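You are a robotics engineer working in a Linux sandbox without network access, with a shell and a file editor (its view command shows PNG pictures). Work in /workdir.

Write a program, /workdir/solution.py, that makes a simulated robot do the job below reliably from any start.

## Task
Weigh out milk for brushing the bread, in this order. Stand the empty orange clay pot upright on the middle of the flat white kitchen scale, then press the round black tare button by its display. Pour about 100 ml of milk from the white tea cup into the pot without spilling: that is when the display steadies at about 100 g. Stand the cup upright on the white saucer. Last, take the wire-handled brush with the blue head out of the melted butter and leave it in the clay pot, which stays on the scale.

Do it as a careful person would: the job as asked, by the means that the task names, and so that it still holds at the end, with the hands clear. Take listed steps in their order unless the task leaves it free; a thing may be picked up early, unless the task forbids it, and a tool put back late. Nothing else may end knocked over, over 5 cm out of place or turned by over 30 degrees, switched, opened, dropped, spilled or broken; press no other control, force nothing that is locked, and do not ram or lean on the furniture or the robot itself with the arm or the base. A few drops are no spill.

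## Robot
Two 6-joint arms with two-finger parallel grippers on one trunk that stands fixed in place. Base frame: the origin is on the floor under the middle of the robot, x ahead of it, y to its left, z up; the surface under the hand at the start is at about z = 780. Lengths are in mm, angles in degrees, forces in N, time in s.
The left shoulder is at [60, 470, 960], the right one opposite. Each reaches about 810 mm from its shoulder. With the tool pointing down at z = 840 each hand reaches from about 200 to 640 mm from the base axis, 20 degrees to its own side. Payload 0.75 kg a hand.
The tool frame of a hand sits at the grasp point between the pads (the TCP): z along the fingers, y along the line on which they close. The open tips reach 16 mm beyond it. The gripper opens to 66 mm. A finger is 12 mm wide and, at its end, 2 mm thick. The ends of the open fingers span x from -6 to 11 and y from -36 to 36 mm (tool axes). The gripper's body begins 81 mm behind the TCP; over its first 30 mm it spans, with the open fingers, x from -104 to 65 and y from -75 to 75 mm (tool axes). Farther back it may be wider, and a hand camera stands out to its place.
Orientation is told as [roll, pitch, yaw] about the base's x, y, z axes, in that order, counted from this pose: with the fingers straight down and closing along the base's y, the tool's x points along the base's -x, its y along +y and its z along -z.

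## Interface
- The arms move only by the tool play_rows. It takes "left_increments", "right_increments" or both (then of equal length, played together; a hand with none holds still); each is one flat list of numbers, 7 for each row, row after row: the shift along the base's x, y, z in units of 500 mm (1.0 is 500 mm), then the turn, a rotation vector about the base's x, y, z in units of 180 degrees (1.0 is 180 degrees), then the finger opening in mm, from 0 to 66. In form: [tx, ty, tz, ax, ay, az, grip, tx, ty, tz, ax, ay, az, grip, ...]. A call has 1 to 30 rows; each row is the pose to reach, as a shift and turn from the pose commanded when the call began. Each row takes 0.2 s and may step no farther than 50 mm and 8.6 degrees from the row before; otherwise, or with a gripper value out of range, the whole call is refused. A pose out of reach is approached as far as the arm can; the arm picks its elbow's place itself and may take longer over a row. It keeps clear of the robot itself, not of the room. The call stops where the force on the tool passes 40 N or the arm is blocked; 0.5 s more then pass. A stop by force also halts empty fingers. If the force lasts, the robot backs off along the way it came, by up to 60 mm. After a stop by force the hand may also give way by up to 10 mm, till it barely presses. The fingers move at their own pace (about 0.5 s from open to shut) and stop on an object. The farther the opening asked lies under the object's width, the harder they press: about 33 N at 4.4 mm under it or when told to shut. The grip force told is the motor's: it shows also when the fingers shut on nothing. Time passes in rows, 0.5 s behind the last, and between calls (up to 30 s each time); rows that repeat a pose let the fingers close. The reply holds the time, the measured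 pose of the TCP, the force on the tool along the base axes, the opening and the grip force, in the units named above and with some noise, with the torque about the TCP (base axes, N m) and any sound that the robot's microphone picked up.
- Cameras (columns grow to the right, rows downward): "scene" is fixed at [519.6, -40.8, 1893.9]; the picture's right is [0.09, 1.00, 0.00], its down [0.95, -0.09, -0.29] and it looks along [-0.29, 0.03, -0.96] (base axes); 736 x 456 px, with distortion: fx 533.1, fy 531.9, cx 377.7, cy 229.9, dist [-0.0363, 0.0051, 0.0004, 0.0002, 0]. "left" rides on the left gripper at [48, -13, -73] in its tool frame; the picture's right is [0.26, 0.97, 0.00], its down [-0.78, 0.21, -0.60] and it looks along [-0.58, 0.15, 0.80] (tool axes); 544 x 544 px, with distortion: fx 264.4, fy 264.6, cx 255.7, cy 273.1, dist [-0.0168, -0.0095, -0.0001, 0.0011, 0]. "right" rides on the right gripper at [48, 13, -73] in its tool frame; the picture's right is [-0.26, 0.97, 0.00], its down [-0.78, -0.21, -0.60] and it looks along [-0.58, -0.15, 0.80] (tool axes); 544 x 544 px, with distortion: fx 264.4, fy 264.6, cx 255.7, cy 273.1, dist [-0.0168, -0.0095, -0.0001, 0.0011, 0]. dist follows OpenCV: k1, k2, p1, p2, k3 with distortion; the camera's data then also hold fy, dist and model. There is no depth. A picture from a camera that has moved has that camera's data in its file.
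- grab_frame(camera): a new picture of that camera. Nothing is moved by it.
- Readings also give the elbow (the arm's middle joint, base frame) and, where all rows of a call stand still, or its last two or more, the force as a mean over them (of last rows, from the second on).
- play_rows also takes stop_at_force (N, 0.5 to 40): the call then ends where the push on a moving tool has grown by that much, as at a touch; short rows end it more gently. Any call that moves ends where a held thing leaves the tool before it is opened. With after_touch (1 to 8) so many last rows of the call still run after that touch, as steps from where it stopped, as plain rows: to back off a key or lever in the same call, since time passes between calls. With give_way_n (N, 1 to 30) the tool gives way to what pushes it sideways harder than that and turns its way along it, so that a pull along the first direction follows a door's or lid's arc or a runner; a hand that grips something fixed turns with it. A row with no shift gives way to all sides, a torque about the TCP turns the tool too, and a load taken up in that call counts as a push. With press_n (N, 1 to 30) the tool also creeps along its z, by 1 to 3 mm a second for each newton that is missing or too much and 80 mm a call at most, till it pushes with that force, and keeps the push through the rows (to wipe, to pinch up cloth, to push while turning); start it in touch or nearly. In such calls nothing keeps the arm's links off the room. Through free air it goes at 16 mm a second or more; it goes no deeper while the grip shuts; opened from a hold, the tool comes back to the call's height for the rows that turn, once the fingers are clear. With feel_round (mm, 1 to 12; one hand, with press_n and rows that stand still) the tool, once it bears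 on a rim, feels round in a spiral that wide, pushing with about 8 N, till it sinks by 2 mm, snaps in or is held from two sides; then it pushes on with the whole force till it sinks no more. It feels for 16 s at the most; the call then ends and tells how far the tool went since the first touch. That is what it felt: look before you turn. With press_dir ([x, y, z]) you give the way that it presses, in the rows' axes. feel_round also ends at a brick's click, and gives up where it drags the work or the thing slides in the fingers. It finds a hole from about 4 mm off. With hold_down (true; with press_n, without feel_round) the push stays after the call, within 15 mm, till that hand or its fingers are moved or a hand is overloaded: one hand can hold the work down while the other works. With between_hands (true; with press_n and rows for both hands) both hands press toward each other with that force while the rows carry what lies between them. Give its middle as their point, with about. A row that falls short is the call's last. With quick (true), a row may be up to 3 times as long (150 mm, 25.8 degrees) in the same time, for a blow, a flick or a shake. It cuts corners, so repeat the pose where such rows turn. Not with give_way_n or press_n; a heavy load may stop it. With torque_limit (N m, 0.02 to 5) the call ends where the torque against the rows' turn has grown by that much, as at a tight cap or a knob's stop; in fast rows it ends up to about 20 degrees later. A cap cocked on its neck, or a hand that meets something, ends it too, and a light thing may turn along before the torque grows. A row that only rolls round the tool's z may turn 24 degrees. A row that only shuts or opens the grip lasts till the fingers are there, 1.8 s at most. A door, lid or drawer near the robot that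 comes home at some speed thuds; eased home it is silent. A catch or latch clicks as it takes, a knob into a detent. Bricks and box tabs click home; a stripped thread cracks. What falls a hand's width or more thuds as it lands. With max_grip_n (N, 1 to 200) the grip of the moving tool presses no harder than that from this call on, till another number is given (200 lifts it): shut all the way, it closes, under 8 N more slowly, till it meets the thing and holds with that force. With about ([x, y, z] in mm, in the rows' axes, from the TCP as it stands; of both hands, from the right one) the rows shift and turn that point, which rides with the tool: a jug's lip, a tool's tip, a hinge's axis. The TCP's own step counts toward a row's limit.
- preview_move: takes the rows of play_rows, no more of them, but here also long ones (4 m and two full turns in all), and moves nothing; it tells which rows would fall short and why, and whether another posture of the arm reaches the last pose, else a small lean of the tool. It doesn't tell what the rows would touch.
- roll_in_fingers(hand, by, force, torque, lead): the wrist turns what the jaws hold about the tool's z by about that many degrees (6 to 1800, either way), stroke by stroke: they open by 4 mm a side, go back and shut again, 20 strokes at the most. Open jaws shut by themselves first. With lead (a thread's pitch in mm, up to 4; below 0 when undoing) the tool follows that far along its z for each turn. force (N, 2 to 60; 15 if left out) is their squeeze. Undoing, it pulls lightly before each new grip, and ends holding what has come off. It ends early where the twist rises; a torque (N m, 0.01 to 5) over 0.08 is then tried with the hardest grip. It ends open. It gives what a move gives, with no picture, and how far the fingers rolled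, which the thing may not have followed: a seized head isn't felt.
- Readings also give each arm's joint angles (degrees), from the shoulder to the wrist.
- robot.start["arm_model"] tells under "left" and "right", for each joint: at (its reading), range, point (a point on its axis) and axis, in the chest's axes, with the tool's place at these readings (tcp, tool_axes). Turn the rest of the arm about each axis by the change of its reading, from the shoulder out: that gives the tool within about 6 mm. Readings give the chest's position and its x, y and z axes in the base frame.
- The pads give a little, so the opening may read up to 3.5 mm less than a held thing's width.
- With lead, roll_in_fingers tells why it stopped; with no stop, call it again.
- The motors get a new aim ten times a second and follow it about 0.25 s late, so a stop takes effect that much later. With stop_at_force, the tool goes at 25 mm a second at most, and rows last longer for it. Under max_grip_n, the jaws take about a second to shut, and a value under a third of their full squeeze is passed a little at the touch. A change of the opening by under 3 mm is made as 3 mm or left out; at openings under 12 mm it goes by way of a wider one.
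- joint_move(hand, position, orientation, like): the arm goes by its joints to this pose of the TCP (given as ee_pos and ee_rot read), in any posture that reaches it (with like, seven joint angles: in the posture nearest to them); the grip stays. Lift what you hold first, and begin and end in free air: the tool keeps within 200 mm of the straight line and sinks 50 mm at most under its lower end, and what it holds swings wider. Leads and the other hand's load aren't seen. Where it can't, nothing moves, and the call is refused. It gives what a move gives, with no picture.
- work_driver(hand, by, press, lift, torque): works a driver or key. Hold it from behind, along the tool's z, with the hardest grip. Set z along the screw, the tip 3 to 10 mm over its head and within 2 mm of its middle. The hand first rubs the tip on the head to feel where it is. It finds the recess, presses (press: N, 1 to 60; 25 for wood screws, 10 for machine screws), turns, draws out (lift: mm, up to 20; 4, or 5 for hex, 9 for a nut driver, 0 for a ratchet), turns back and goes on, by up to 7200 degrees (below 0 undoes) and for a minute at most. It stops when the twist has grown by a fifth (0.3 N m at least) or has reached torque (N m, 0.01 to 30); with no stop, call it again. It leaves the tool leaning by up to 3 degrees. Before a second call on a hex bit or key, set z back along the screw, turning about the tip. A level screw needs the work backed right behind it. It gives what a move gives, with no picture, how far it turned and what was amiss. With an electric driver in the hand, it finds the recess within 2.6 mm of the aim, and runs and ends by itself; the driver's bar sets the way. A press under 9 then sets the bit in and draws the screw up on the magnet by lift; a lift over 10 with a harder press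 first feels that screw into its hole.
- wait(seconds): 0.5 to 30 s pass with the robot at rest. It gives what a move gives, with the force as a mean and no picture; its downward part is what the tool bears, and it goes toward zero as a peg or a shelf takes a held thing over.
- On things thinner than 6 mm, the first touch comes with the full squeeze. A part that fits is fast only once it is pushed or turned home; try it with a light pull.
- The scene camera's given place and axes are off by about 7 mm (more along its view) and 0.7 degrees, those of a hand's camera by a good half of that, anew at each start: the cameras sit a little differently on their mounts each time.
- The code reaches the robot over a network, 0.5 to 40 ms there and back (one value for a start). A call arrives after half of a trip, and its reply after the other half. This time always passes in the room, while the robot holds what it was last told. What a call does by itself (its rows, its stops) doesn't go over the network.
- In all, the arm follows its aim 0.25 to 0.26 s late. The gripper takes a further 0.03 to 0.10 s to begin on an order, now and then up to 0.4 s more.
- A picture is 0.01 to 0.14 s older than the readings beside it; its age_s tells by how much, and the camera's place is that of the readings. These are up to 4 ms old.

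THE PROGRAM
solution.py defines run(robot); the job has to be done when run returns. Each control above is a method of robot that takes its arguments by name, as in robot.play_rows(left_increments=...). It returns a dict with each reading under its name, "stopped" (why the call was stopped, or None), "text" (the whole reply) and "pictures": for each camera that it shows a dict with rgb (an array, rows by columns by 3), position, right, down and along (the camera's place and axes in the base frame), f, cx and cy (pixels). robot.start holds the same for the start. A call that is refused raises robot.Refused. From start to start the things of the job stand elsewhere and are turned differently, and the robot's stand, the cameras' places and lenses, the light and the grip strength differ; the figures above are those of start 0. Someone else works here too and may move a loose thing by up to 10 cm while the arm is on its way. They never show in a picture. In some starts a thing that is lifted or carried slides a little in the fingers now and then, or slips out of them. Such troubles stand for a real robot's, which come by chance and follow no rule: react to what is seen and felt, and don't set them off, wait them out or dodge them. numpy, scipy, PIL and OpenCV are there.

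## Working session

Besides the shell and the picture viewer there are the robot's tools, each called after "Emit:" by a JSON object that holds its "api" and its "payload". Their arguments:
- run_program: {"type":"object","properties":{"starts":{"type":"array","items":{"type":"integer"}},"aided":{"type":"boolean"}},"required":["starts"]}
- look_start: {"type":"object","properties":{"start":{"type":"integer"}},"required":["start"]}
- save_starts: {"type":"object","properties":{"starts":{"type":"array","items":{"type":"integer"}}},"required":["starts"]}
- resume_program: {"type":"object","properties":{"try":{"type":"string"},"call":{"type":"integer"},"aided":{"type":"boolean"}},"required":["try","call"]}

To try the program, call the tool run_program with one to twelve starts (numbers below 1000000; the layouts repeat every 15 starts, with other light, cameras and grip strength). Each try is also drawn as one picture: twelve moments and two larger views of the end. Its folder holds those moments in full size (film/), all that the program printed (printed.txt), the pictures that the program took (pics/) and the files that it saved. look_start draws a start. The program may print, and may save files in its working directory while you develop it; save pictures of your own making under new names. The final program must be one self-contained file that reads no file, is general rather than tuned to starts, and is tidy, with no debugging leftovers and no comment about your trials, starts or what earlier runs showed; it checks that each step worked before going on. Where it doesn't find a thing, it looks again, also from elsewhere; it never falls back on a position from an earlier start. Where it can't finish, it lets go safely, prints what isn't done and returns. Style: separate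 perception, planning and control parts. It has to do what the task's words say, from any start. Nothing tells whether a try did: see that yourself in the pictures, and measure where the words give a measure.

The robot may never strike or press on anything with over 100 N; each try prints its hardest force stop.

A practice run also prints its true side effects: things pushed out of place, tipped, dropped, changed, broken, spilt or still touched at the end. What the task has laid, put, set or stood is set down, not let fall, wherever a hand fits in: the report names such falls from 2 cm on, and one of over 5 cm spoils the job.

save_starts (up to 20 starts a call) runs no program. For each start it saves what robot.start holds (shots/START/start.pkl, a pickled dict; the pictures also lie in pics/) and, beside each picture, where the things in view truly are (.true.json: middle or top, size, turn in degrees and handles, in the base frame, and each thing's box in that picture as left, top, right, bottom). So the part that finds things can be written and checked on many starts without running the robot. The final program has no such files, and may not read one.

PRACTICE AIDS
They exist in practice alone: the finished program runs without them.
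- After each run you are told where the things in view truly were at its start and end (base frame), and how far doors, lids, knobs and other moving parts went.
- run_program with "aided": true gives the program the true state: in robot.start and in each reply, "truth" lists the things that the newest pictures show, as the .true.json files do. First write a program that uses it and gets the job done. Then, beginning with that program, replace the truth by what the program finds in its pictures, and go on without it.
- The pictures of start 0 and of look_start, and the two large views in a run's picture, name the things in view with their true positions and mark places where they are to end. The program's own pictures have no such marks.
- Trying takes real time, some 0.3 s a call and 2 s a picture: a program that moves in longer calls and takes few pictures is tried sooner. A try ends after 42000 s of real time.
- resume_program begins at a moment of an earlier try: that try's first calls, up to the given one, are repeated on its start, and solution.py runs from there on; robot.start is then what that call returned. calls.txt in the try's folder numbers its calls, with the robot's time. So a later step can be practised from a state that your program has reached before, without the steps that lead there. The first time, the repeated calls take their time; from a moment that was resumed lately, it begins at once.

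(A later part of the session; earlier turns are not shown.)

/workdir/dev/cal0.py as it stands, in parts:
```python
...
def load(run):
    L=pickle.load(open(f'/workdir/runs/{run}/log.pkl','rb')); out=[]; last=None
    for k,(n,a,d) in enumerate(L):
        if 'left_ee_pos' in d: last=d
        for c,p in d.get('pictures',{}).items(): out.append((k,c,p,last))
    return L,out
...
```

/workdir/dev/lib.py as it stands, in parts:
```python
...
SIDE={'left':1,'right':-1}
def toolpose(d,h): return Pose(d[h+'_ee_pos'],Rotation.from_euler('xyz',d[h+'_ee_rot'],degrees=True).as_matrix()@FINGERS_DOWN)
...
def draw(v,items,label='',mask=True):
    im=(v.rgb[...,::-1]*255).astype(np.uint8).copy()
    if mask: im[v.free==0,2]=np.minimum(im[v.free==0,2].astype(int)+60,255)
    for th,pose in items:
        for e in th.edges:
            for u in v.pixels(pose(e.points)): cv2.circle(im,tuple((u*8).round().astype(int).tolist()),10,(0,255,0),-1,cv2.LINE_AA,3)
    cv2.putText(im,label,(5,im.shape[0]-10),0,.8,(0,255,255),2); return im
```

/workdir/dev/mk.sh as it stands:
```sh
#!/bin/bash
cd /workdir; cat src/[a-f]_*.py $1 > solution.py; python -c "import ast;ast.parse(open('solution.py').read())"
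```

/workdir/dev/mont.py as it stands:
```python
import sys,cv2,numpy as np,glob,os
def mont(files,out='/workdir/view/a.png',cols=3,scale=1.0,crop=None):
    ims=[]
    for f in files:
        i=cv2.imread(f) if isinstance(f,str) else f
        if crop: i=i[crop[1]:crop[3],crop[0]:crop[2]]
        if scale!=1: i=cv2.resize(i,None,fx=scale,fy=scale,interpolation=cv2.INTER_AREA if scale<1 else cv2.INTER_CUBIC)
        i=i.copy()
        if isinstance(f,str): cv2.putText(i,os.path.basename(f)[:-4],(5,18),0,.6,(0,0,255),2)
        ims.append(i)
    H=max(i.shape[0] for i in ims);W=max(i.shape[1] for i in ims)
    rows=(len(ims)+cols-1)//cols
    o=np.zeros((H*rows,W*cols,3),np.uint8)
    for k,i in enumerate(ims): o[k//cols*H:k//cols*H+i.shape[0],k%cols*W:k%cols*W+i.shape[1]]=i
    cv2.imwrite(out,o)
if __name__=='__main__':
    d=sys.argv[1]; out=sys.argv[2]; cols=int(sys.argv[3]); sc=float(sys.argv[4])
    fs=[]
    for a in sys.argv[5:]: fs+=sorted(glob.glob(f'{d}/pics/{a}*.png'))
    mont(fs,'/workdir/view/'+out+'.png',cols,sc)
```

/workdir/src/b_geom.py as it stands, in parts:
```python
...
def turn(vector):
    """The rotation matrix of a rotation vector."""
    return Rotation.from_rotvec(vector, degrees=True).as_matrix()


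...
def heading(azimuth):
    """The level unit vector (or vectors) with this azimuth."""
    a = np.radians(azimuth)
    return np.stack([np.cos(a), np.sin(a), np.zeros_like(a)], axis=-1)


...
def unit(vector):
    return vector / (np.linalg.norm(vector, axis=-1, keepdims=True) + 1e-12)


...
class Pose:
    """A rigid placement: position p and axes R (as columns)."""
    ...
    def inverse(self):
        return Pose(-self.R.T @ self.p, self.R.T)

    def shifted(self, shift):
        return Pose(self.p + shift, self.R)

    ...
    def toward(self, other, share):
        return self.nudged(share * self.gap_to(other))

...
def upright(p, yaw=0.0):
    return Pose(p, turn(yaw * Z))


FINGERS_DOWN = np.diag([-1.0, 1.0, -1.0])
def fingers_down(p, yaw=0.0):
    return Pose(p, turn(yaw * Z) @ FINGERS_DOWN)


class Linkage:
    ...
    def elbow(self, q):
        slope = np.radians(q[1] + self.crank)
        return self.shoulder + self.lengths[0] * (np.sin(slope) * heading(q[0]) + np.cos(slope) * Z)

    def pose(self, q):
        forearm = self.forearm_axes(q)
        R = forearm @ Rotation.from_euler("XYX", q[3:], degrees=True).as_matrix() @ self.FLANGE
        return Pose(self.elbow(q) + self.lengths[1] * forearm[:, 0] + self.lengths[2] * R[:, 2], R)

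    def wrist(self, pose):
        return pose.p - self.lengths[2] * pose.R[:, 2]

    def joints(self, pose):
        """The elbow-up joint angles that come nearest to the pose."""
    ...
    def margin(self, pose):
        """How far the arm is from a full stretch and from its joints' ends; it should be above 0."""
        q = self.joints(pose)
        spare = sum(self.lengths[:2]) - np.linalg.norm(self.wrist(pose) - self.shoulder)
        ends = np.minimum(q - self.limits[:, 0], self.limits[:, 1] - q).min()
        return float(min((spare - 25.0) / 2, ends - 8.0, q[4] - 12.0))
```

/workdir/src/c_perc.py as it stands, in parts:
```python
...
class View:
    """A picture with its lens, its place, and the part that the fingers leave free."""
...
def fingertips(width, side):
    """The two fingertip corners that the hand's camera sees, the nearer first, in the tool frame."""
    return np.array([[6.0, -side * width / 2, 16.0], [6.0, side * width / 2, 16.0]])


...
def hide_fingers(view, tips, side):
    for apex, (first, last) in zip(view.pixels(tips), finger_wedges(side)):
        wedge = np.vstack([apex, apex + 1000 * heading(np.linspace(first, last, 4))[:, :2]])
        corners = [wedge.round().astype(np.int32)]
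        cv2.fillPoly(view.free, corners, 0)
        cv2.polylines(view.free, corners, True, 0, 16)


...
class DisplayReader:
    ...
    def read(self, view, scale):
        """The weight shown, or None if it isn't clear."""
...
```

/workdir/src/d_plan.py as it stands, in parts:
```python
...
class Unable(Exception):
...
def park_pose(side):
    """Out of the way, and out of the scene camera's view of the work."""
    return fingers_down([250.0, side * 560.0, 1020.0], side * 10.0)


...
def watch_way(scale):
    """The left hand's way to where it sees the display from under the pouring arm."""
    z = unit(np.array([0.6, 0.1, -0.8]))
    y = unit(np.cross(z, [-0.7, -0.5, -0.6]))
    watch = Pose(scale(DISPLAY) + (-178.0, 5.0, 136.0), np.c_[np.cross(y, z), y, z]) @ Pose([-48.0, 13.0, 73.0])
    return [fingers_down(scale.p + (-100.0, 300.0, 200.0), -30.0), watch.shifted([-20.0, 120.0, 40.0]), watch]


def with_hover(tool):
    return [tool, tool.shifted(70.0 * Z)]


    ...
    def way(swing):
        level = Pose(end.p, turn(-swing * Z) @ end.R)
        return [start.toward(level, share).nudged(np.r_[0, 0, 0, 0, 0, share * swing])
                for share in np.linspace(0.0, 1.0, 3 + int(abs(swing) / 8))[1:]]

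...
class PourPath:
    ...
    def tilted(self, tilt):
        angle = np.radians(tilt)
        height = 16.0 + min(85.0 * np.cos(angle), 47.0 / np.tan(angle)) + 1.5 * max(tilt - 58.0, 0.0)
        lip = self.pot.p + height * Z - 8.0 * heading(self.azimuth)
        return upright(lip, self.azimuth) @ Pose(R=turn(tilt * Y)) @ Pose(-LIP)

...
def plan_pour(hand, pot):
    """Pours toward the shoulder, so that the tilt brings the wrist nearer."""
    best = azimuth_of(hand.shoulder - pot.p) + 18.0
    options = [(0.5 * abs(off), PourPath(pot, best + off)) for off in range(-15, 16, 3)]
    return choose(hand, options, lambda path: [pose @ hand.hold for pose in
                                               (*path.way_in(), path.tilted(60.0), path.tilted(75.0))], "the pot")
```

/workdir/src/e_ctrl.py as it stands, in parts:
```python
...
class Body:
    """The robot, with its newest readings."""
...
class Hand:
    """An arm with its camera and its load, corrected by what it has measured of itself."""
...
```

```bash
cd /workdir/dev; cat > k2.py <<'E'
from lib import *
for f in('d_plan','e_ctrl'): exec(open(f'/workdir/src/{f}.py').read())
def balls(K,pose,w):
    B=[]
    for s in(-1,1): B+=[(2,s*(w/2+2),5,13),(0,s*(w/2+6),-25,20),(0,s*(w/2+10),-55,28)]
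    B+=[(0,y,-95,36) for y in(-48,-16,16,48)]+[(50,0,-85,28),(-82,0,-108,34),(-45,0,-120,30),(0,0,-135,45),(0,0,-170,48)]
    B=np.array(B,float); q=K.joints(pose); e=K.elbow(q); wr=K.wrist(pose)
    return np.r_[np.c_[pose(B[:,:3]),B[:,3]],[np.r_[wr+(e-wr)*f,58 if f<.4 else 42] for f in np.linspace(0,1,7)]]
def gap(A,B): return (np.linalg.norm(A[:,None,:3]-B[None,:,:3],axis=2)-A[:,None,3]-B[None,:,3]).min()
def segdist(a,b,B):
    d=b-a; t=np.clip((B[:,:3]-a)@d/(d@d),0,1); return (np.linalg.norm(a+t[:,None]*d-B[:,:3],axis=1)-B[:,3]).min()
class Fake: pass
rb=Fake(); rb.start=pickle.load(open(f'../shots/0/start.pkl','rb')); body=Body(rb); L=Hand(body,'left'); R=Hand(body,'right'); R.hold=CUP_HOLD
def obstacles(sc,tilts=(36,45,55,65,75,88)):
    pot=upright(sc(PAN)+62*Z); path=plan_pour(R,pot); RB=[]
    for th in tilts:
        C=path.tilted(th); RB+=[balls(R.arm.linkage,C@CUP_HOLD,4),np.c_[C([[0,0,-20],[0,0,-55],[-60,0,-40],[-43,-43,-40],[0,-60,-40]]),[48,45,25,25,25]]]
    return np.concatenate(RB),np.array([np.r_[pot.p+[0,0,-15]+42*heading(a),20] for a in range(0,360,30)])
if __name__=='__main__':
  for xy in[(360,0),(360,50),(410,0),(410,-50),(360,-50)]:
    sc=upright([*xy,797.5]); RB,PB=obstacles(sc); way=watch_way(sc); print(xy,[round(L.margin(p)) for p in way]); W=way[-1]; cam=W(L.camera.p); disp=sc(DISPLAY)
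    for roll,pan in product((0,-10,-20,-30),(0,-10,-20)):
        Rm=turn(pan*Z)@turn(roll*unit(disp-cam)); T=Pose(cam+Rm@(W.p-cam),Rm@W.R); B=balls(L.arm.linkage,T,44); d=(T@L.camera).inverse()(disp); u=264*d[:2]/d[2]+[256,273]
        if xy in((360,0),(410,-50),(360,-50)): print('   ',roll,pan,'margin %3.0f armgap %3.0f potgap %3.0f low %4.0f los %3.0f'%(L.margin(T),gap(B,RB),gap(B,PB),(B[:,2]-B[:,3]).min(),min(segdist(cam,disp+[s,8,0],np.r_[RB,PB]) for s in(-28,28))),u,T.R[:,2].round(2).tolist())
E
python k2.py
```

```text
(360, 0) [41, 38, 19]
    0 0 margin  19 armgap  37 potgap  61 low  879 los  39 [169.4 123.0] [0.6, 0.1, -0.8]
    0 -10 margin  22 armgap  30 potgap  56 low  879 los  39 [206.2 153.0] [0.61, -0.01, -0.8]
    0 -20 margin  23 armgap  26 potgap  55 low  879 los  39 [241.1 176.1] [0.6, -0.11, -0.8]
    -10 0 margin  22 armgap  38 potgap  63 low  870 los  39 [169.4 123.0] [0.59, 0.05, -0.81]
    -10 -10 margin  24 armgap  30 potgap  57 low  870 los  39 [201.6 158.7] [0.59, -0.05, -0.81]
    -10 -20 margin  25 armgap  19 potgap  55 low  870 los  39 [232.8 187.0] [0.57, -0.15, -0.81]
    -20 0 margin  22 armgap  41 potgap  64 low  861 los  39 [169.4 123.0] [0.58, -0.0, -0.81]
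    -20 -10 margin  26 armgap  37 potgap  60 low  861 los  39 [196.2 163.2] [0.57, -0.1, -0.81]
    -20 -20 margin  27 armgap  20 potgap  58 low  861 los  39 [222.9 196.0] [0.54, -0.2, -0.81]
    -30 0 margin  11 armgap  45 potgap  63 low  853 los  39 [169.4 123.0] [0.58, -0.05, -0.81]
    -30 -10 margin  19 armgap  40 potgap  66 low  853 los  39 [190.1 166.7] [0.56, -0.15, -0.81]
    -30 -20 margin  28 armgap  29 potgap  63 low  853 los  39 [211.8 203.1] [0.53, -0.25, -0.81]
(360, 50) [40, 36, 30]
(410, 0) [41, 44, 14]
(410, -50) [41, 35, -10]
    0 0 margin -10 armgap  30 potgap  61 low  879 los  39 [169.4 123.0] [0.6, 0.1, -0.8]
    0 -10 margin  -6 armgap  29 potgap  56 low  879 los  39 [206.2 153.0] [0.61, -0.01, -0.8]
    0 -20 margin  -4 armgap  24 potgap  55 low  879 los  39 [241.1 176.1] [0.6, -0.11, -0.8]
    -10 0 margin  -4 armgap  31 potgap  63 low  870 los  39 [169.4 123.0] [0.59, 0.05, -0.81]
    -10 -10 margin  -0 armgap  28 potgap  57 low  870 los  39 [201.6 158.7] [0.59, -0.05, -0.81]
    -10 -20 margin   2 armgap  16 potgap  55 low  870 los  39 [232.8 187.0] [0.57, -0.15, -0.81]
    -20 0 margin   3 armgap  34 potgap  64 low  861 los  39 [169.4 123.0] [0.58, -0.0, -0.81]
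    -20 -10 margin   6 armgap  33 potgap  60 low  861 los  39 [196.2 163.2] [0.57, -0.1, -0.81]
    -20 -20 margin   8 armgap  17 potgap  58 low  861 los  39 [222.9 196.0] [0.54, -0.2, -0.81]
    -30 0 margin   8 armgap  38 potgap  63 low  853 los  39 [169.4 123.0] [0.58, -0.05, -0.81]
    -30 -10 margin  12 armgap  35 potgap  66 low  853 los  39 [190.1 166.7] [0.56, -0.15, -0.81]
    -30 -20 margin  14 armgap  25 potgap  63 low  853 los  39 [211.8 203.1] [0.53, -0.25, -0.81]
(360, -50) [41, 37, -6]
    0 0 margin  -6 armgap  34 potgap  61 low  879 los  39 [169.4 123.0] [0.6, 0.1, -0.8]
    0 -10 margin  -2 armgap  30 potgap  56 low  879 los  39 [206.2 153.0] [0.61, -0.01, -0.8]
    0 -20 margin   1 armgap  25 potgap  55 low  879 los  39 [241.1 176.1] [0.6, -0.11, -0.8]
    -10 0 margin   0 armgap  35 potgap  63 low  870 los  39 [169.4 123.0] [0.59, 0.05, -0.81]
    -10 -10 margin   4 armgap  30 potgap  57 low  870 los  39 [201.6 158.7] [0.59, -0.05, -0.81]
    -10 -20 margin   7 armgap  18 potgap  55 low  870 los  39 [232.8 187.0] [0.57, -0.15, -0.81]
    -20 0 margin   7 armgap  38 potgap  64 low  861 los  39 [169.4 123.0] [0.58, -0.0, -0.81]
    -20 -10 margin  10 armgap  36 potgap  60 low  861 los  39 [196.2 163.2] [0.57, -0.1, -0.81]
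    -20 -20 margin  13 armgap  19 potgap  58 low  861 los  39 [222.9 196.0] [0.54, -0.2, -0.81]
    -30 0 margin  12 armgap  42 potgap  63 low  853 los  39 [169.4 123.0] [0.58, -0.05, -0.81]
    -30 -10 margin  16 armgap  39 potgap  66 low  853 los  39 [190.1 166.7] [0.56, -0.15, -0.81]
    -30 -20 margin  18 armgap  27 potgap  63 low  853 los  39 [211.8 203.1] [0.53, -0.25, -0.81]
```

```bash
cd /workdir/dev; cat > k3.py <<'E'
from k2 import *
sc=upright([360,0,797.5]); W=watch_way(sc)[-1]; cam=W(L.camera.p); disp=sc(DISPLAY)
Rm=turn(-3*Z)@turn(-24*unit(disp-cam)); T=Pose(cam+Rm@(W.p-cam),Rm@W.R)
print(T.p-disp, Rotation.from_matrix(T.R@FINGERS_DOWN).as_rotvec(degrees=True), Rotation.from_matrix(T.R@FINGERS_DOWN).as_euler('ZYZ',degrees=True))
E
python k3.py; cd ..; python - <<'E'
s=open('src/d_plan.py').read()
a=s.index('    z = unit(np.array([0.6, 0.1, -0.8]))'); b=s.index('def with_hover')
s=s[:a]+'''    watch = Pose(scale(DISPLAY) + (-102.0, 16.0, 89.0), turn(-4.0 * Z) @ turn(-35.0 * Y) @ turn(61.0 * Z) @ FINGERS_DOWN)
    return [fingers_down(scale.p + (-100.0, 300.0, 200.0), 10.0), watch.shifted([-20.0, 120.0, 50.0]), watch]


'''+s[b:]
open('src/d_plan.py.new','w').write(s)
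E
```

```text
[-117.0  46.2  87.0] [-17.8 -31.8  46.7] [174.8  35.4 -126.6]
```

```bash
cd /workdir; python - <<'E'
s=open('src/d_plan.py.new').read()
s=s.replace('''    watch = Pose(scale(DISPLAY) + (-102.0, 16.0, 89.0), turn(-4.0 * Z) @ turn(-35.0 * Y) @ turn(61.0 * Z) @ FINGERS_DOWN)
''','''    watch = Pose(scale(DISPLAY) + (-117.0, 46.0, 88.0), turn([-17.8, -31.8, 46.7]) @ FINGERS_DOWN)
''')
open('src/d_plan.py','w').write(s)
E
rm src/d_plan.py.new; cd dev; cat > k3.py <<'E'
from k2 import *
for xy in[(360,0),(360,50),(410,0),(410,-50),(360,-50)]:
    sc=upright([*xy,797.5]); RB,PB=obstacles(sc); R0,_=obstacles(sc,(36,)); way=[park_pose(1)]+watch_way(sc)
    print(xy,[round(L.margin(p)) for p in way],[round(min(gap(balls(L.arm.linkage,a.toward(b,s),44),R0) for s in np.linspace(0,1,8))) for a,b in zip(way,way[1:])],round(gap(balls(L.arm.linkage,way[-1],44),RB)))
E
python k3.py; ./mk.sh dev/tail.py
```

```text
(360, 0) [34, 41, 16, 20] [132, 38, 48] 41
(360, 50) [34, 40, 14, 16] [132, 39, 49] 41
(410, 0) [34, 41, 22, 24] [135, 44, 54] 37
(410, -50) [34, 41, 24, 6] [137, 48, 54] 34
(360, -50) [34, 41, 18, 10] [134, 42, 52] 38
```

Emit:
{"api": "run_program", "payload": {"starts": [0], "aided": true}}

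```text
start 0: the program ran to its end; ended at 291 s after 168 calls; force stops 0; side effects: tea cup tipped; spilled 86 ml or g; saucer was pushed out of place; something was spilt; picture: runs/014_start0/film.png
truly, at the start (base frame, mm): clay pot middle [272.0, 298.0, 812.0], turned -71.0 degrees; kitchen scale pan top [360.0, 18.0, 798.0], turned 0.0 degrees; kitchen scale tare button middle [415.0, -86.0, 799.0], slid to -0.0 (shut 0.0, open 2.0); tea cup middle [322.0, -221.0, 823.0], turned -83.0 degrees; saucer top [377.0, -440.0, 784.0], turned 20.0 degrees; basting brush middle [509.0, 250.0, 831.0], turned 44.0 degrees; kitchen scale middle [360.0, 0.0, 789.0], turned 0.0 degrees; melted butter bowl middle [480.0, 220.0, 802.0], turned -90.0 degrees; bell pepper strip middle [504.0, 58.0, 811.0], turned 83.0 degrees; bell pepper strip middle [513.0, 36.0, 805.0], turned -47.0 degrees; bell pepper strip middle [511.0, 63.0, 803.0], turned -111.0 degrees; bell pepper strip middle [512.0, 75.0, 808.0], turned 56.0 degrees; bell pepper strip middle [518.0, 57.0, 805.0], turned 66.0 degrees; bell pepper strip middle [521.0, 46.0, 800.0], turned 109.0 degrees; bell pepper strip middle [532.0, 62.0, 809.0], turned -106.0 degrees; bell pepper strip middle [536.0, 42.0, 801.0], turned 20.0 degrees
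truly, at the end (base frame, mm): clay pot middle [386.0, 168.0, 812.0], turned -57.0 degrees; kitchen scale pan top [360.0, 18.0, 798.0], turned 0.0 degrees; tea cup middle [361.0, -440.0, 818.0], turned 80.0 degrees; saucer top [451.0, -419.0, 784.0], turned 43.0 degrees; basting brush middle [414.0, 193.0, 833.0], turned 45.0 degrees; saucer middle [451.0, -419.0, 788.0], turned 43.0 degrees
truly, parts that move: kitchen scale tare button slides from 0 (shut) to 2 (open) mm: -0 at the start, -0 to 2 on the way, -0 at the end
```

```bash
cd /workdir; ls runs | tail -3; cut -c1-190 runs/014_start0/dev.txt
```

```text
012_start0
013_start0
014_start0
#3 t8 search scale err [-2.4 -7.6 -4.0] lean 0.2/0  2.3s
#3 t8 search pot err [-2.0 -8.4 -2.8] lean 0.2/0  0.1s
#3 t8 search brush err [-0.2 -6.1 0.4] lean 37.3/36  0.5s
#3 t8 search cup err [-0.5 -7.2 4.3] lean 0.1/0  0.3s
#3 t8 search saucer err [-1.3 -9.0 -1.4] lean 0.5/0  0.1s
#5 t16 search scale err [9.1 -6.4 -3.9] lean 2.8/0  0.4s
#6 t18 set_grip right 44.0 -> 44.0
#8 t20 calibrate right bias [0.5 2.8 1.0] level 4.8 cam [39.9 14.7 -71.1] scale err [1.8 3.7 0.0]
#12 t31 search scale err [-11.1 -9.5 3.8] lean 2.6/0  0.3s
#13 t33 set_grip left 44.0 -> 44.0
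#15 t35 calibrate left bias [2.2 -1.3 1.5] level 1.3 cam [43.5 -7.9 -67.1] scale err [2.3 -0.8 0.0]
#18 t40 search pot err [3.0 -3.5 -1.8] lean 0.4/0  0.1s
#18 t40 choose the pot margin 24 cost 0.0
#19 t42 set_grip left 44.0 -> 44.0
#21 t45 track pot err [3.5 0.1 -1.2] lean 1.2/0  0.1s
#23 t47 track pot err [3.1 0.6 -1.2] lean 1.9/0  0.1s
#27 t54 set_grip left 0.0 -> 3.8
#28 t54 holding pot w 3.8 err [4.1 1.6 -3.2] lean 1.9/3
#28 t54 track_held pot err [1.7 2.7 -4.6] lean 10.0/3 in hand [1.5 2.2 1.4 2.4 -7.7 -0.8] 0.2s
#30 t56 holding pot w 3.8 err [4.3 0.7 -3.5] lean 1.5/3
#30 t56 track_held pot err [1.8 1.7 -5.5] lean 10.1/3 in hand [1.6 2.2 2.0 1.7 -8.4 0.3] 0.2s
#30 t56 choose the pot's place margin 28 cost 0.0
#33 t64 holding pot w 4.0 err [4.2 0.8 2.5] lean 1.0/1
#33 t64 track_held pot err [1.9 1.5 -2.4] lean 5.3/1 in hand [1.7 1.8 4.9 0.9 -4.5 -0.7] 0.2s
#39 t74 TEXT stopped in row 10 (left hand): the force on the tool changed by as much as was asked; the commanded pose now lies on the row's line, as far along as t
#39 t74 touch True above goal 23.7 F [-2.3, 4.6, -4.5]
#40 t76 set_grip left 44.0 -> 44.0
#44 t83 search pot err [3.3 -2.2 -1.4] lean 0.6/0  0.1s
#45 t88 choose the tare button margin 18 cost 0.0
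#47 t92 track scale's display err [1.7 1.7 -4.2] lean 2.5/0  0.1s
#48 t94 set_grip right 0.0 -> 0.0
#53 t102 TEXT heard: click
#53 t102 TEXT stopped in row 8 (right hand): the force on the tool changed by as much as was asked; the commanded pose now lies on the row's line, as far along as t
#53 t102 touch True above goal 14.4 F [-3.1, -4.3, 0.3]
#55 t106 set_grip right 44.0 -> 43.8
#57 t108 track scale's display err [1.6 1.6 1.1] lean 0.9/0  0.1s
#57 t108 read 0  cup tilt 0
#59 t111 search pot err [1.9 5.9 -1.2] lean 0.5/0  0.1s
#61 t114 search cup err [3.9 -1.1 1.5] lean 0.5/0  0.3s
#61 t114 choose the cup margin 12 cost 0.5
#62 t115 set_grip right 44.0 -> 43.8
#64 t121 track cup err [1.1 -1.7 2.5] lean 0.3/0  0.1s
#66 t122 track cup err [1.0 -0.8 2.3] lean 0.5/0  0.1s
#68 t127 set_grip right 0.0 -> 4.4
#69 t127 holding cup w 4.4 err [3.4 2.1 2.3] lean 0.5/0
#69 t127 track_held cup err [3.8 1.0 -18.0] lean 20.8/0 in hand [2.6 0.7 20.2 2.0 20.9 -1.2] 0.2s
#71 t129 holding cup w 4.4 err [5.1 2.5 4.2] lean 2.2/4
#71 t129 track_held cup err [3.7 0.0 2.5] lean 5.2/4 in hand [-2.2 -1.2 2.3 2.7 -1.4 -0.4] 0.2s
#71 t129 choose the pot margin 12 cost 0.0
#75 t143 holding cup w 4.0 err [-1.0 2.4 33.7] lean 2.1/2
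#75 t143 track_held cup err [-0.4 4.9 10.0] lean 9.4/2 in hand [1.3 -0.8 23.8 2.1 -10.0 -0.2] 0.1s
#77 t148 holding cup w 4.0 err [-11.0 -24.5 15.5] lean 35.5/20
#77 t148 track_held cup err [-6.2 -7.1 0.6] lean 29.6/20 in hand [-2.0 -0.6 23.3 -0.3 6.0 0.1] 0.2s
#83 t160 track scale's display err [-2.8 7.1 -0.4] lean 2.0/0  0.1s
#84 t160 read None  cup tilt 19
#86 t162 read None  cup tilt 22
#88 t163 read None  cup tilt 27
#90 t165 read None  cup tilt 34
#92 t166 read None  cup tilt 40
#94 t167 read None  cup tilt 47
#96 t169 read None  cup tilt 52
#98 t170 read None  cup tilt 58
#100 t172 read None  cup tilt 56
#102 t178 read None  cup tilt 9
#104 t180 read None  cup tilt 9
#106 t181 read None  cup tilt 9
#111 t194 holding cup w 2.8 err [0.4 28.0 46.3] lean 0.9/29
#111 t194 track_held cup err [1.1 32.5 25.1] lean 5.1/29 in hand [-1.1 0.2 21.7 0.3 4.4 0.0] 0.2s
#111 t194 choose the cup's place margin 32 cost 0.0
#114 t202 holding cup w 2.8 err [-3.7 18.6 47.5] lean 1.5/26
#114 t202 track_held cup err [-3.6 24.6 24.1] lean 3.3/26 in hand [-1.2 1.3 24.0 0.5 4.7 -0.0] 0.2s
#115 t202 holding cup w 2.8 err [-3.7 18.6 47.5] lean 1.5/26
#115 t202 search saucer err [-4.3 -2.2 -0.5] lean 1.7/0  0.1s
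#115 t202 choose the cup's place margin 31 cost 0.0
#118 t207 holding cup w 3.0 err [6.1 21.1 40.7] lean 1.0/30
#118 t207 track_held cup err [8.2 27.6 16.4] lean 19.1/30 in hand [-2.6 -0.9 25.1 0.6 19.0 0.6] 0.2s
#124 t217 TEXT stopped in row 6 (right hand): the held thing left the tool; the commanded pose is now the measured one
#124 t217 touch True above goal 16.1 F [1.1, 0.5, -1.5]
#125 t219 set_grip right 44.0 -> 44.0
#136 t238 search pot err [-7.7 -7.0 14.1] lean 0.5/0  0.1s
#138 t240 search pot err [3.2 -1.3 -2.2] lean 0.3/0  0.1s
#140 t243 search brush err [7.5 -0.6 1.1] lean 35.7/36  2.2s
#140 t243 choose the brush margin 18 cost 0.0
#141 t246 set_grip left 44.0 -> 44.0
#143 t250 track brush err [8.0 2.7 -2.7] lean 37.8/36  0.1s
#145 t251 track brush err [7.0 2.8 -1.9] lean 36.7/36  0.1s
#150 t260 set_grip left 0.0 -> 6.8
#151 t260 holding brush w 6.8 err [5.6 3.2 -3.9] lean 36.7/36
#151 t260 track_held brush err [5.3 4.1 -2.4] lean 39.4/36 in hand [-0.5 0.9 -1.5 -0.8 -2.7 -0.4] 0.1s
#153 t262 holding brush w 6.8 err [5.1 2.8 -3.8] lean 36.4/36
#153 t262 track_held brush err [5.2 2.5 1.9] lean 33.8/36 in hand [0.1 -0.0 -5.7 1.2 2.6 -0.1] 0.1s
#153 t262 choose the pot margin 33 cost 0.0
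#156 t268 holding brush w 6.8 err [3.7 2.4 -2.3] lean 36.8/37
#156 t268 track_held brush err [3.8 2.2 3.4] lean 34.6/37 in hand [0.1 -0.0 -5.7 0.8 2.2 -0.3] 0.1s
#161 t276 holding brush w 6.8 err [5.2 2.3 -3.8] lean 36.2/36
#161 t276 track_held brush err [4.3 3.8 -4.9] lean 41.3/36 in hand [-0.5 1.6 1.1 -1.6 -5.1 -0.1] 0.1s
#162 t278 set_grip left 44.0 -> 43.8
#167 t285 search brush err [5.7 -0.8 -1.3] lean 37.2/36  2.0s
```

View /workdir/runs/014_start0/film.png

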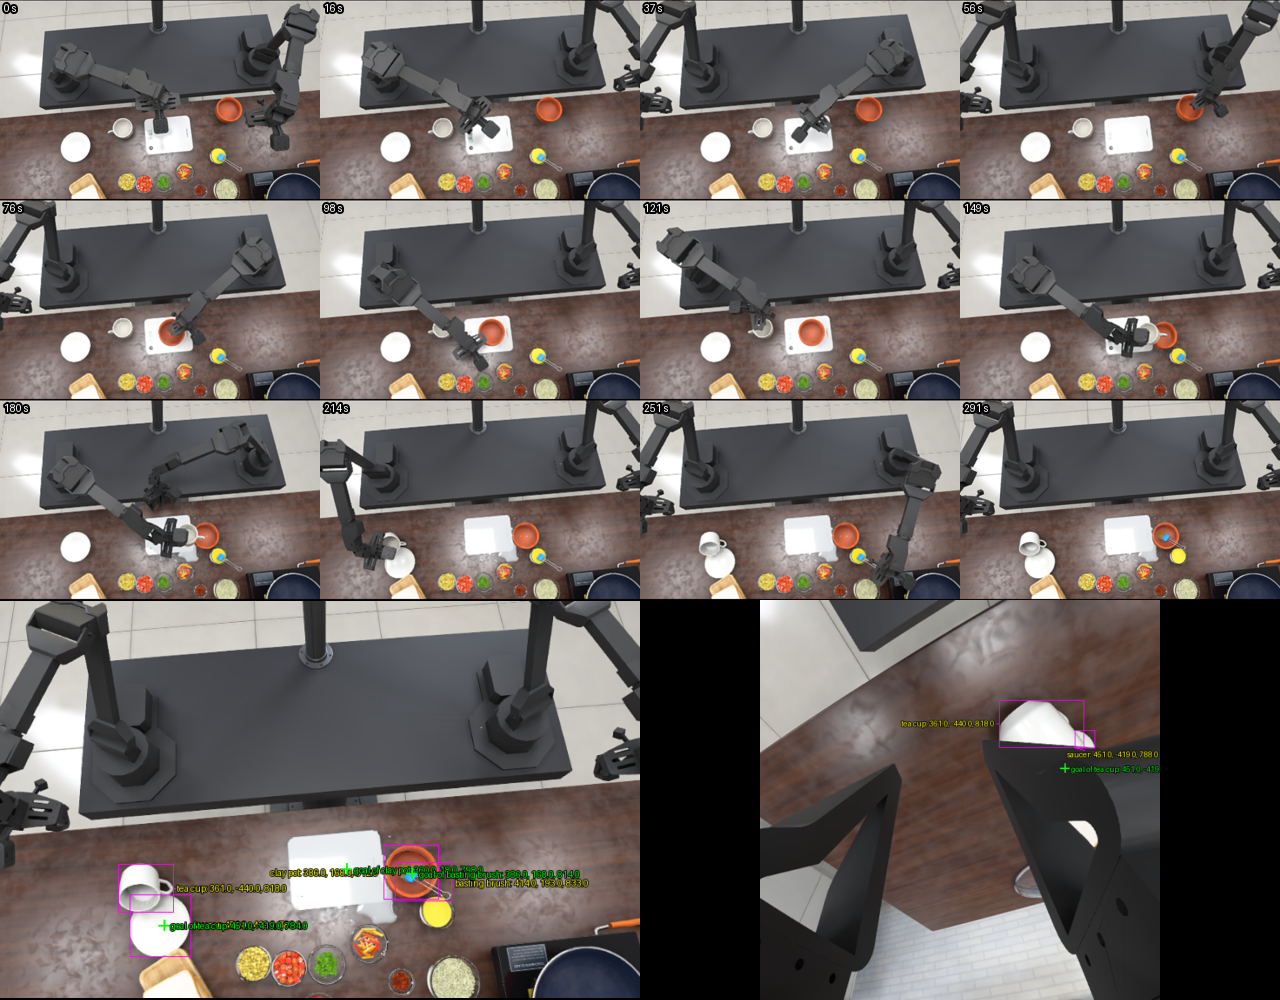

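```bash
cd /workdir/dev; cat > ev.py <<'E'
from lib import *
def load(run):
    run=glob.glob(f'/workdir/runs/{run}*')[0] if not run.startswith('/') else run
    return pickle.load(open(run+'/log.pkl','rb')),pickle.load(open(run+'/ev.pkl','rb'))
THINGS={t.name:t for t in(POT,CUP,SAUCER,SCALE,PANEL,BRUSH)}
def view_at(L,E,i,hide=False):
    c=L[i][1]['camera']; v=View(L[i][2]['pictures'][c]); v.i=i
    for e in E:
        if e['i']==i and e['f']=='view':
            v.pose=Pose(*e['cam']); v.tool=Pose(*e['tool']); v.e=e; v.hold=e['hold'] and Pose(*e['hold']); v.side=SIDE[c]
            if hide: hide_fingers(v,v.tool(fingertips(e['width'],SIDE[c])),SIDE[c])
    return v
def truth_at(L,i):
    T={}
    for n,a,d in L[:i+1]:
        for t in d.get('truth',[]) or []:
            if not(t['name']=='saucer' and 'top' not in t): T[t['name']]=t
    return T
def show(run,idx,**k):
    L,E=load(run); ims=[]
    for i in idx:
        v=view_at(L,E,i); it=[((CLOSE_UPS if e['f']=='track_held' else THINGS)[e['thing']],Pose(*e['res'])) for e in E if e['i']==i and e.get('res')]
        ims.append(draw(v,it,str(i)))
    mont(ims,**k)
if __name__=='__main__':
    show(sys.argv[1],[int(x) for x in sys.argv[2].split(',')],cols=int(sys.argv[3]) if len(sys.argv)>3 else 4,scale=float(sys.argv[4]) if len(sys.argv)>4 else .7)
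E
python ev.py 014 8,15,28,33,69,71,75,77,83,115,151,161; python - <<'E'
import pickle
L=pickle.load(open('/workdir/runs/014_start0/log.pkl','rb'))
for i in range(67,78):
    n,a,d=L[i]
    if n=='play_rows': print(i,d['time_s'],len(a['right_increments'])//7,d['right_ee_pos'],d['right_ee_rot'],d['right_force'],d['right_grip_width'],d['right_finger_force'])
    else: print(i,[(t['centre'],t['yaw'],t.get('tilt')) for t in d['truth'] if t['name']=='tea cup'])
E
```

```text
67 124.8 9 [278.9, -201.0, 845.5] [2.1, -10.4, -95.5] [0.8, 1.2, 6.0] 43.8 0.1
68 126.8 4 [279.2, -201.2, 844.8] [2.2, -10.5, -95.5] [-0.3, -0.5, 5.1] 4.4 33.4
69 [([318.0, -224.0, 823.0], -88.0, 0)]
70 128.8 7 [276.2, -205.3, 853.5] [1.1, -11.9, -95.1] [0.1, 0.6, -13.3] 4.4 32.9
71 [([314.0, -228.0, 829.0], -87.0, 4)]
72 132.0 12 [278.9, -203.5, 943.5] [1.1, -11.9, -95.2] [0.4, 0.8, -12.3] 4.4 33.4
73 137.3 24 [319.3, -183.6, 948.3] [-1.2, -10.5, -9.9] [-8.0, -12.7, -5.4] 4.4 32.6
74 142.7 24 [378.7, -87.7, 940.4] [-1.1, -9.4, 76.0] [-14.1, -15.0, -6.5] 4.0 33.4
75 [([343.0, -63.0, 889.0], 80.0, 2)]
76 148.5 26 [414.6, 61.1, 944.7] [-4.0, -45.5, 78.1] [-13.2, -19.4, 0.5] 4.0 32.5
77 [([386.0, 103.0, 907.0], 80.0, 20)]
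```

View /workdir/view/a.png

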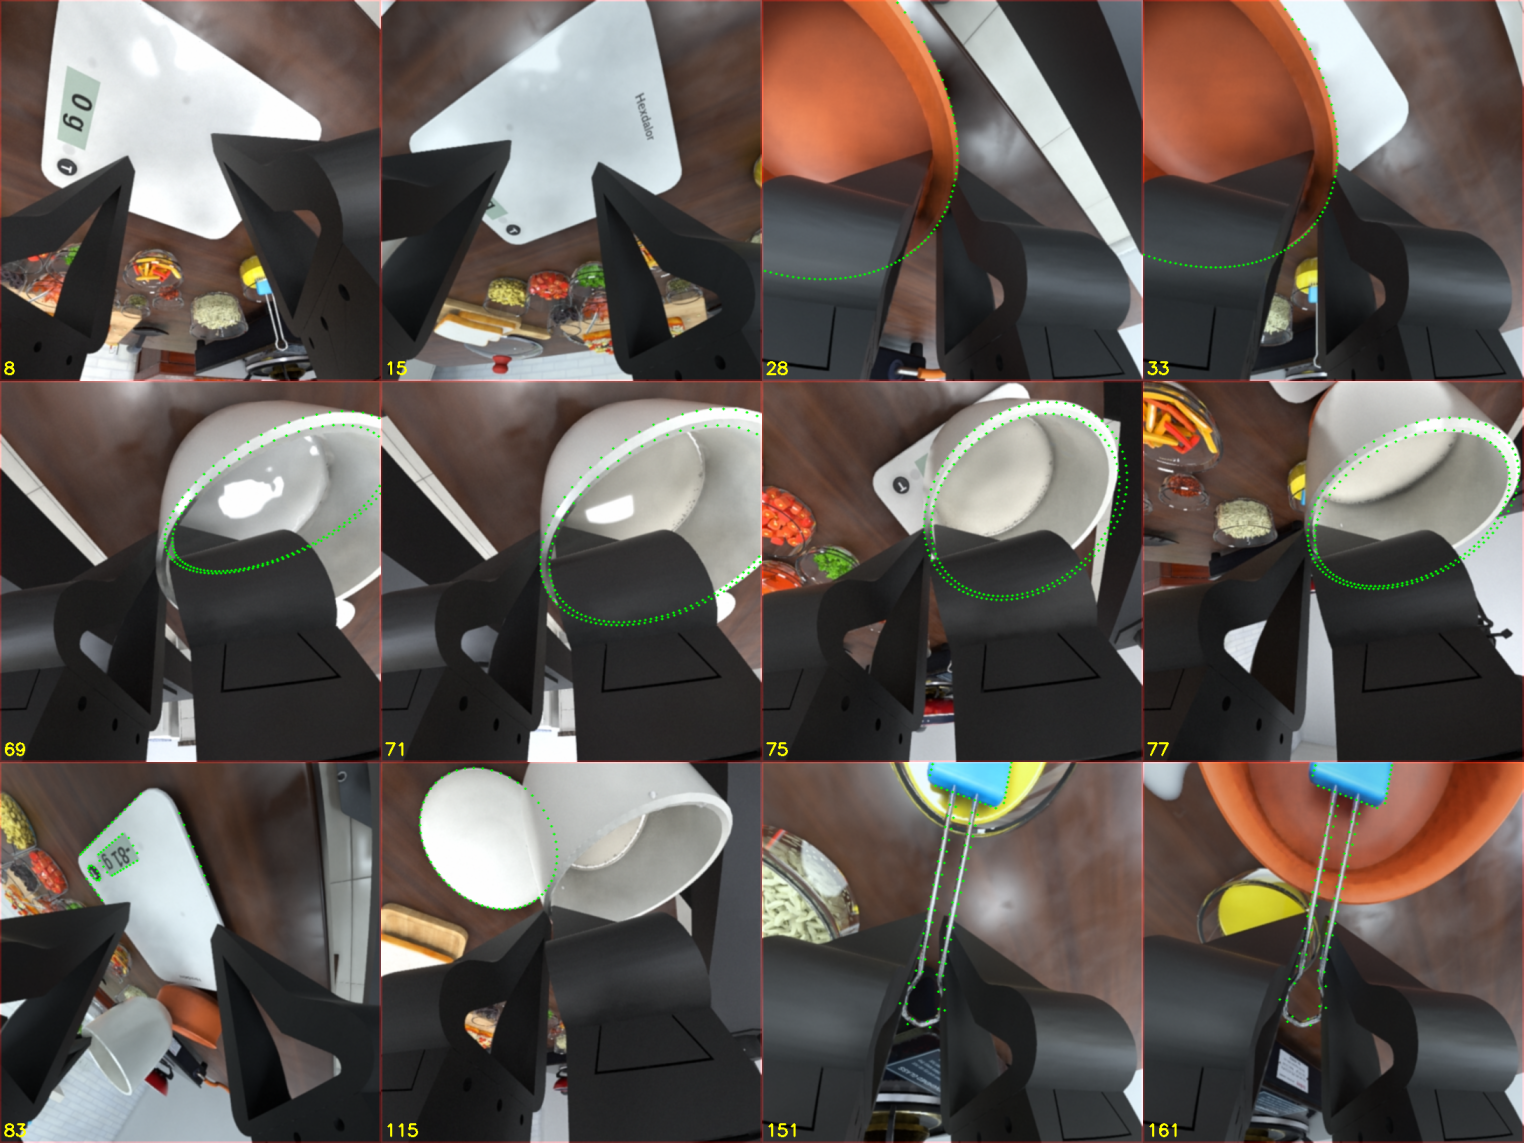

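```bash
cd /workdir/dev; cat > sl.py <<'E'
from ev import *
NAME={'pot':'clay pot','cup':'tea cup','brush':'basting brush'}
def slides(run,verbose=False):
    L=pickle.load(open(run+'/log.pkl','rb')); out=[]
    for h in('left','right'):
        ref=None
        for i,(n,a,d) in enumerate(L):
            if h+'_ee_pos' not in d: continue
            w=d[h+'_grip_width']; t=toolpose(d,h)
            if not(1<w<15 and d[h+'_finger_force']>5): ref=None; continue
            T=[x for x in d.get('truth',[]) if x['name'] in NAME.values() and np.linalg.norm(x['centre']-t.p)<130]
            if not T: continue
            x=min(T,key=lambda x:np.linalg.norm(x['centre']-t.p)); p=t.inverse()(x['centre'])
            if verbose: print(h,i,d['time_s'],x['name'],p,w,x.get('tilt'),t.p)
if __name__=='__main__':
    for r in sys.argv[1:]:
        for run in sorted(glob.glob(f'/workdir/runs/{r}*')): print(run); slides(run,True)
E
python sl.py 014 | head -50; python - <<'E'
import pickle
L=pickle.load(open('/workdir/runs/014_start0/log.pkl','rb'))
print([(i,n,'truth' in d) for i,(n,a,d) in enumerate(L)][70:76]); print(L[71][2]['truth'][0]); print(L[74][2]['text'])
E
```

```text
/workdir/runs/014_start0
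left 27 54.2 clay pot [  2.7 -54.0  12.5] 3.8 3 [245.7 345.2 825.0]
left 29 56.3 clay pot [  2.2 -53.3  12.2] 3.8 3 [242.4 347.1 840.0]
left 31 58.5 clay pot [  1.2 -53.3  12.0] 3.8 3 [243.6 346.6 866.8]
left 32 63.6 clay pot [  1.7 -53.8  18.2] 4.0 1 [333.9  65.2 862.9]
left 34 65.3 clay pot [  1.2 -53.9  17.3] 4.0 1 [330.9  63.3 861.9]
left 35 66.8 clay pot [  0.7 -52.9  17.9] 4.0 1 [332.1  64.3 861.4]
left 36 68.4 clay pot [  1.5 -52.9  18.0] 4.0 1 [331.7  64.6 861.6]
left 37 69.9 clay pot [  1.2 -53.9  17.5] 4.0 1 [331.4  64.1 865.0]
left 38 71.6 clay pot [  1.4 -52.9  18.1] 4.0 2 [332.3  62.8 861.6]
left 39 74.1 clay pot [  1.3 -53.1  18.1] 4.0 3 [332.2  62.2 853.0]
left 150 260.1 basting brush [ 37.3   0.3  18.9] 6.8 36 [536.8 276.7 850.8]
left 152 262.2 basting brush [ 36.8   0.5  18.8] 6.8 36 [535.8 277.2 861.5]
left 154 265.0 basting brush [ 36.9  -0.5  19.0] 6.8 36 [539.1 276.0 927.7]
left 155 267.9 basting brush [ 35.8  -0.5  19.9] 6.8 37 [438.2 218.2 931.9]
left 157 270.8 basting brush [ 36.2   0.3  18.9] 6.8 36 [439.2 219.0 880.6]
left 158 272.3 basting brush [ 35.9   0.1  19.3] 6.8 36 [438.0 218.9 868.6]
left 159 273.8 basting brush [ 35.9   0.1  19.5] 6.8 36 [440.0 218.9 872.0]
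left 160 275.7 basting brush [ 36.6   0.6  18.7] 6.8 36 [440.5 219.3 857.3]
right 68 126.8 tea cup [-14.7  39.8  26.4] 4.4 0 [279.2 -201.2 844.8]
right 70 128.8 tea cup [-13.8  39.1  28.7] 4.4 4 [276.2 -205.3 853.5]
right 72 132.0 tea cup [ -7.9  36.9  56.0] 4.4 5 [278.9 -203.5 943.5]
right 73 137.3 tea cup [ -4.5  38.8  54.2] 4.4 4 [319.3 -183.6 948.3]
right 74 142.7 tea cup [ -6.7  41.6  52.4] 4.0 2 [378.7 -87.7 940.4]
right 76 148.5 tea cup [  2.3  40.1  48.8] 4.0 20 [414.6  61.1 944.7]
right 78 150.2 tea cup [  2.9  39.8  49.1] 4.0 20 [414.9  63.0 945.3]
right 79 151.8 tea cup [  2.8  39.5  49.5] 4.0 20 [414.5  62.4 945.0]
right 80 153.3 tea cup [  2.0  39.5  49.6] 4.0 20 [411.9  60.5 943.9]
right 81 154.8 tea cup [  2.5  39.5  49.2] 4.0 20 [411.0  60.4 944.3]
right 82 160.3 tea cup [  3.8  39.0  50.6] 4.0 19 [409.6  61.5 946.1]
right 85 161.8 tea cup [  7.8  33.9  53.5] 4.0 22 [409.6  62.3 931.1]
right 87 163.2 tea cup [  6.2  33.3  53.5] 4.0 27 [412.9  57.5 926.5]
right 89 164.6 tea cup [  4.6  29.4  54.9] 4.0 34 [409.6  56.2 926.9]
right 91 165.9 tea cup [  4.3  27.2  55.0] 4.0 40 [413.6  53.5 937.9]
right 93 167.3 tea cup [  3.4  25.5  55.3] 4.0 47 [408.5  51.4 945.2]
right 95 168.7 tea cup [  3.2  23.8  55.8] 4.0 52 [407.7  47.1 942.0]
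right 97 170.1 tea cup [  2.7  21.9  56.1] 4.0 58 [409.3  44.3 948.8]
right 99 171.5 tea cup [ 11.4  19.2  56.7] 3.8 56 [406.0  38.7 955.1]
right 101 178.1 tea cup [ 16.4  34.1  54.8] 3.2 9 [414.7  58.7 945.2]
right 103 179.7 tea cup [ 16.3  33.3  54.9] 3.2 9 [414.8  58.9 945.3]
right 105 181.2 tea cup [ 16.5  33.2  54.7] 3.2 9 [414.8  59.2 945.4]
right 107 182.8 tea cup [ 15.8  33.2  55.3] 3.2 9 [414.5  59.3 945.3]
right 108 186.7 tea cup [ 16.0  32.9  55.0] 3.2 9 [414.4  59.8 945.2]
right 109 189.6 tea cup [ 16.1  32.9  54.6] 3.2 9 [414.5  60.1 945.0]
right 110 193.9 tea cup [ 20.0  37.4  61.0] 2.8 29 [378.0 -89.1 938.0]
right 112 195.9 tea cup [ 20.0  36.9  60.7] 2.8 29 [377.9 -89.4 930.0]
right 113 201.6 tea cup [ 13.3  35.6  63.4] 2.8 26 [308.5 -430.8 941.4]
right 116 204.3 tea cup [ 13.7  35.6  62.8] 2.8 26 [307.6 -430.5 889.4]
right 117 207.0 tea cup [ 14.6  44.4  55.9] 3.0 30 [408.2 -451.8 881.1]
right 119 209.0 tea cup [ 13.1  51.5  45.8] 3.6 35 [417.9 -454.0 873.7]
[(70, 'play_rows', True), (71, 'grab_frame', True), (72, 'play_rows', True), (73, 'play_rows', True), (74, 'play_rows', True), (75, 'grab_frame', True)]
{'name': 'clay pot', 'centre': [358.0, 14.0, 830.0], 'size': [120.0, 117.0, 63.0], 'yaw': -72.0, 'tilt': 0, 'foot_top_z': [798.0, 861.0]}
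time_s: 142.7
left_ee_pos: [248.3, 560.9, 1033.6]
left_ee_rot: [-2.6, 0.2, 8.2]
left_force: [-1.1, -0.5, -0.7]
left_wrist_torque: [0.0, -0.01, 0.01]
left_grip_width: 44.0
left_finger_force: 0.0
left_joint angles: [-28.1, -27.7, 0.0, 121.6, 2.4, 87.2, -20.1]
left_elbow: [-16.1, 429.0, 1253.1]
right_ee_pos: [378.7, -87.7, 940.4]
right_ee_rot: [-1.1, -9.4, 76.0]
right_force: [-14.1, -15.0, -6.5]
right_wrist_torque: [0.14, -0.49, -0.06]
right_grip_width: 4.0
right_finger_force: 33.4
right_joint angles: [48.9, 23.9, 0.0, 80.2, 3.6, 67.2, -28.2]
right_elbow: [175.9, -337.0, 1209.7]
right joints allow a turn about the tool's z of: [200.0, -140.0]
chest position: [0.0, -0.1, 960.0]
chest axes: [[1.0, 0.0, 0.0], [0.0, 1.0, 0.0], [0.0, 0.0, 1.0]]
```

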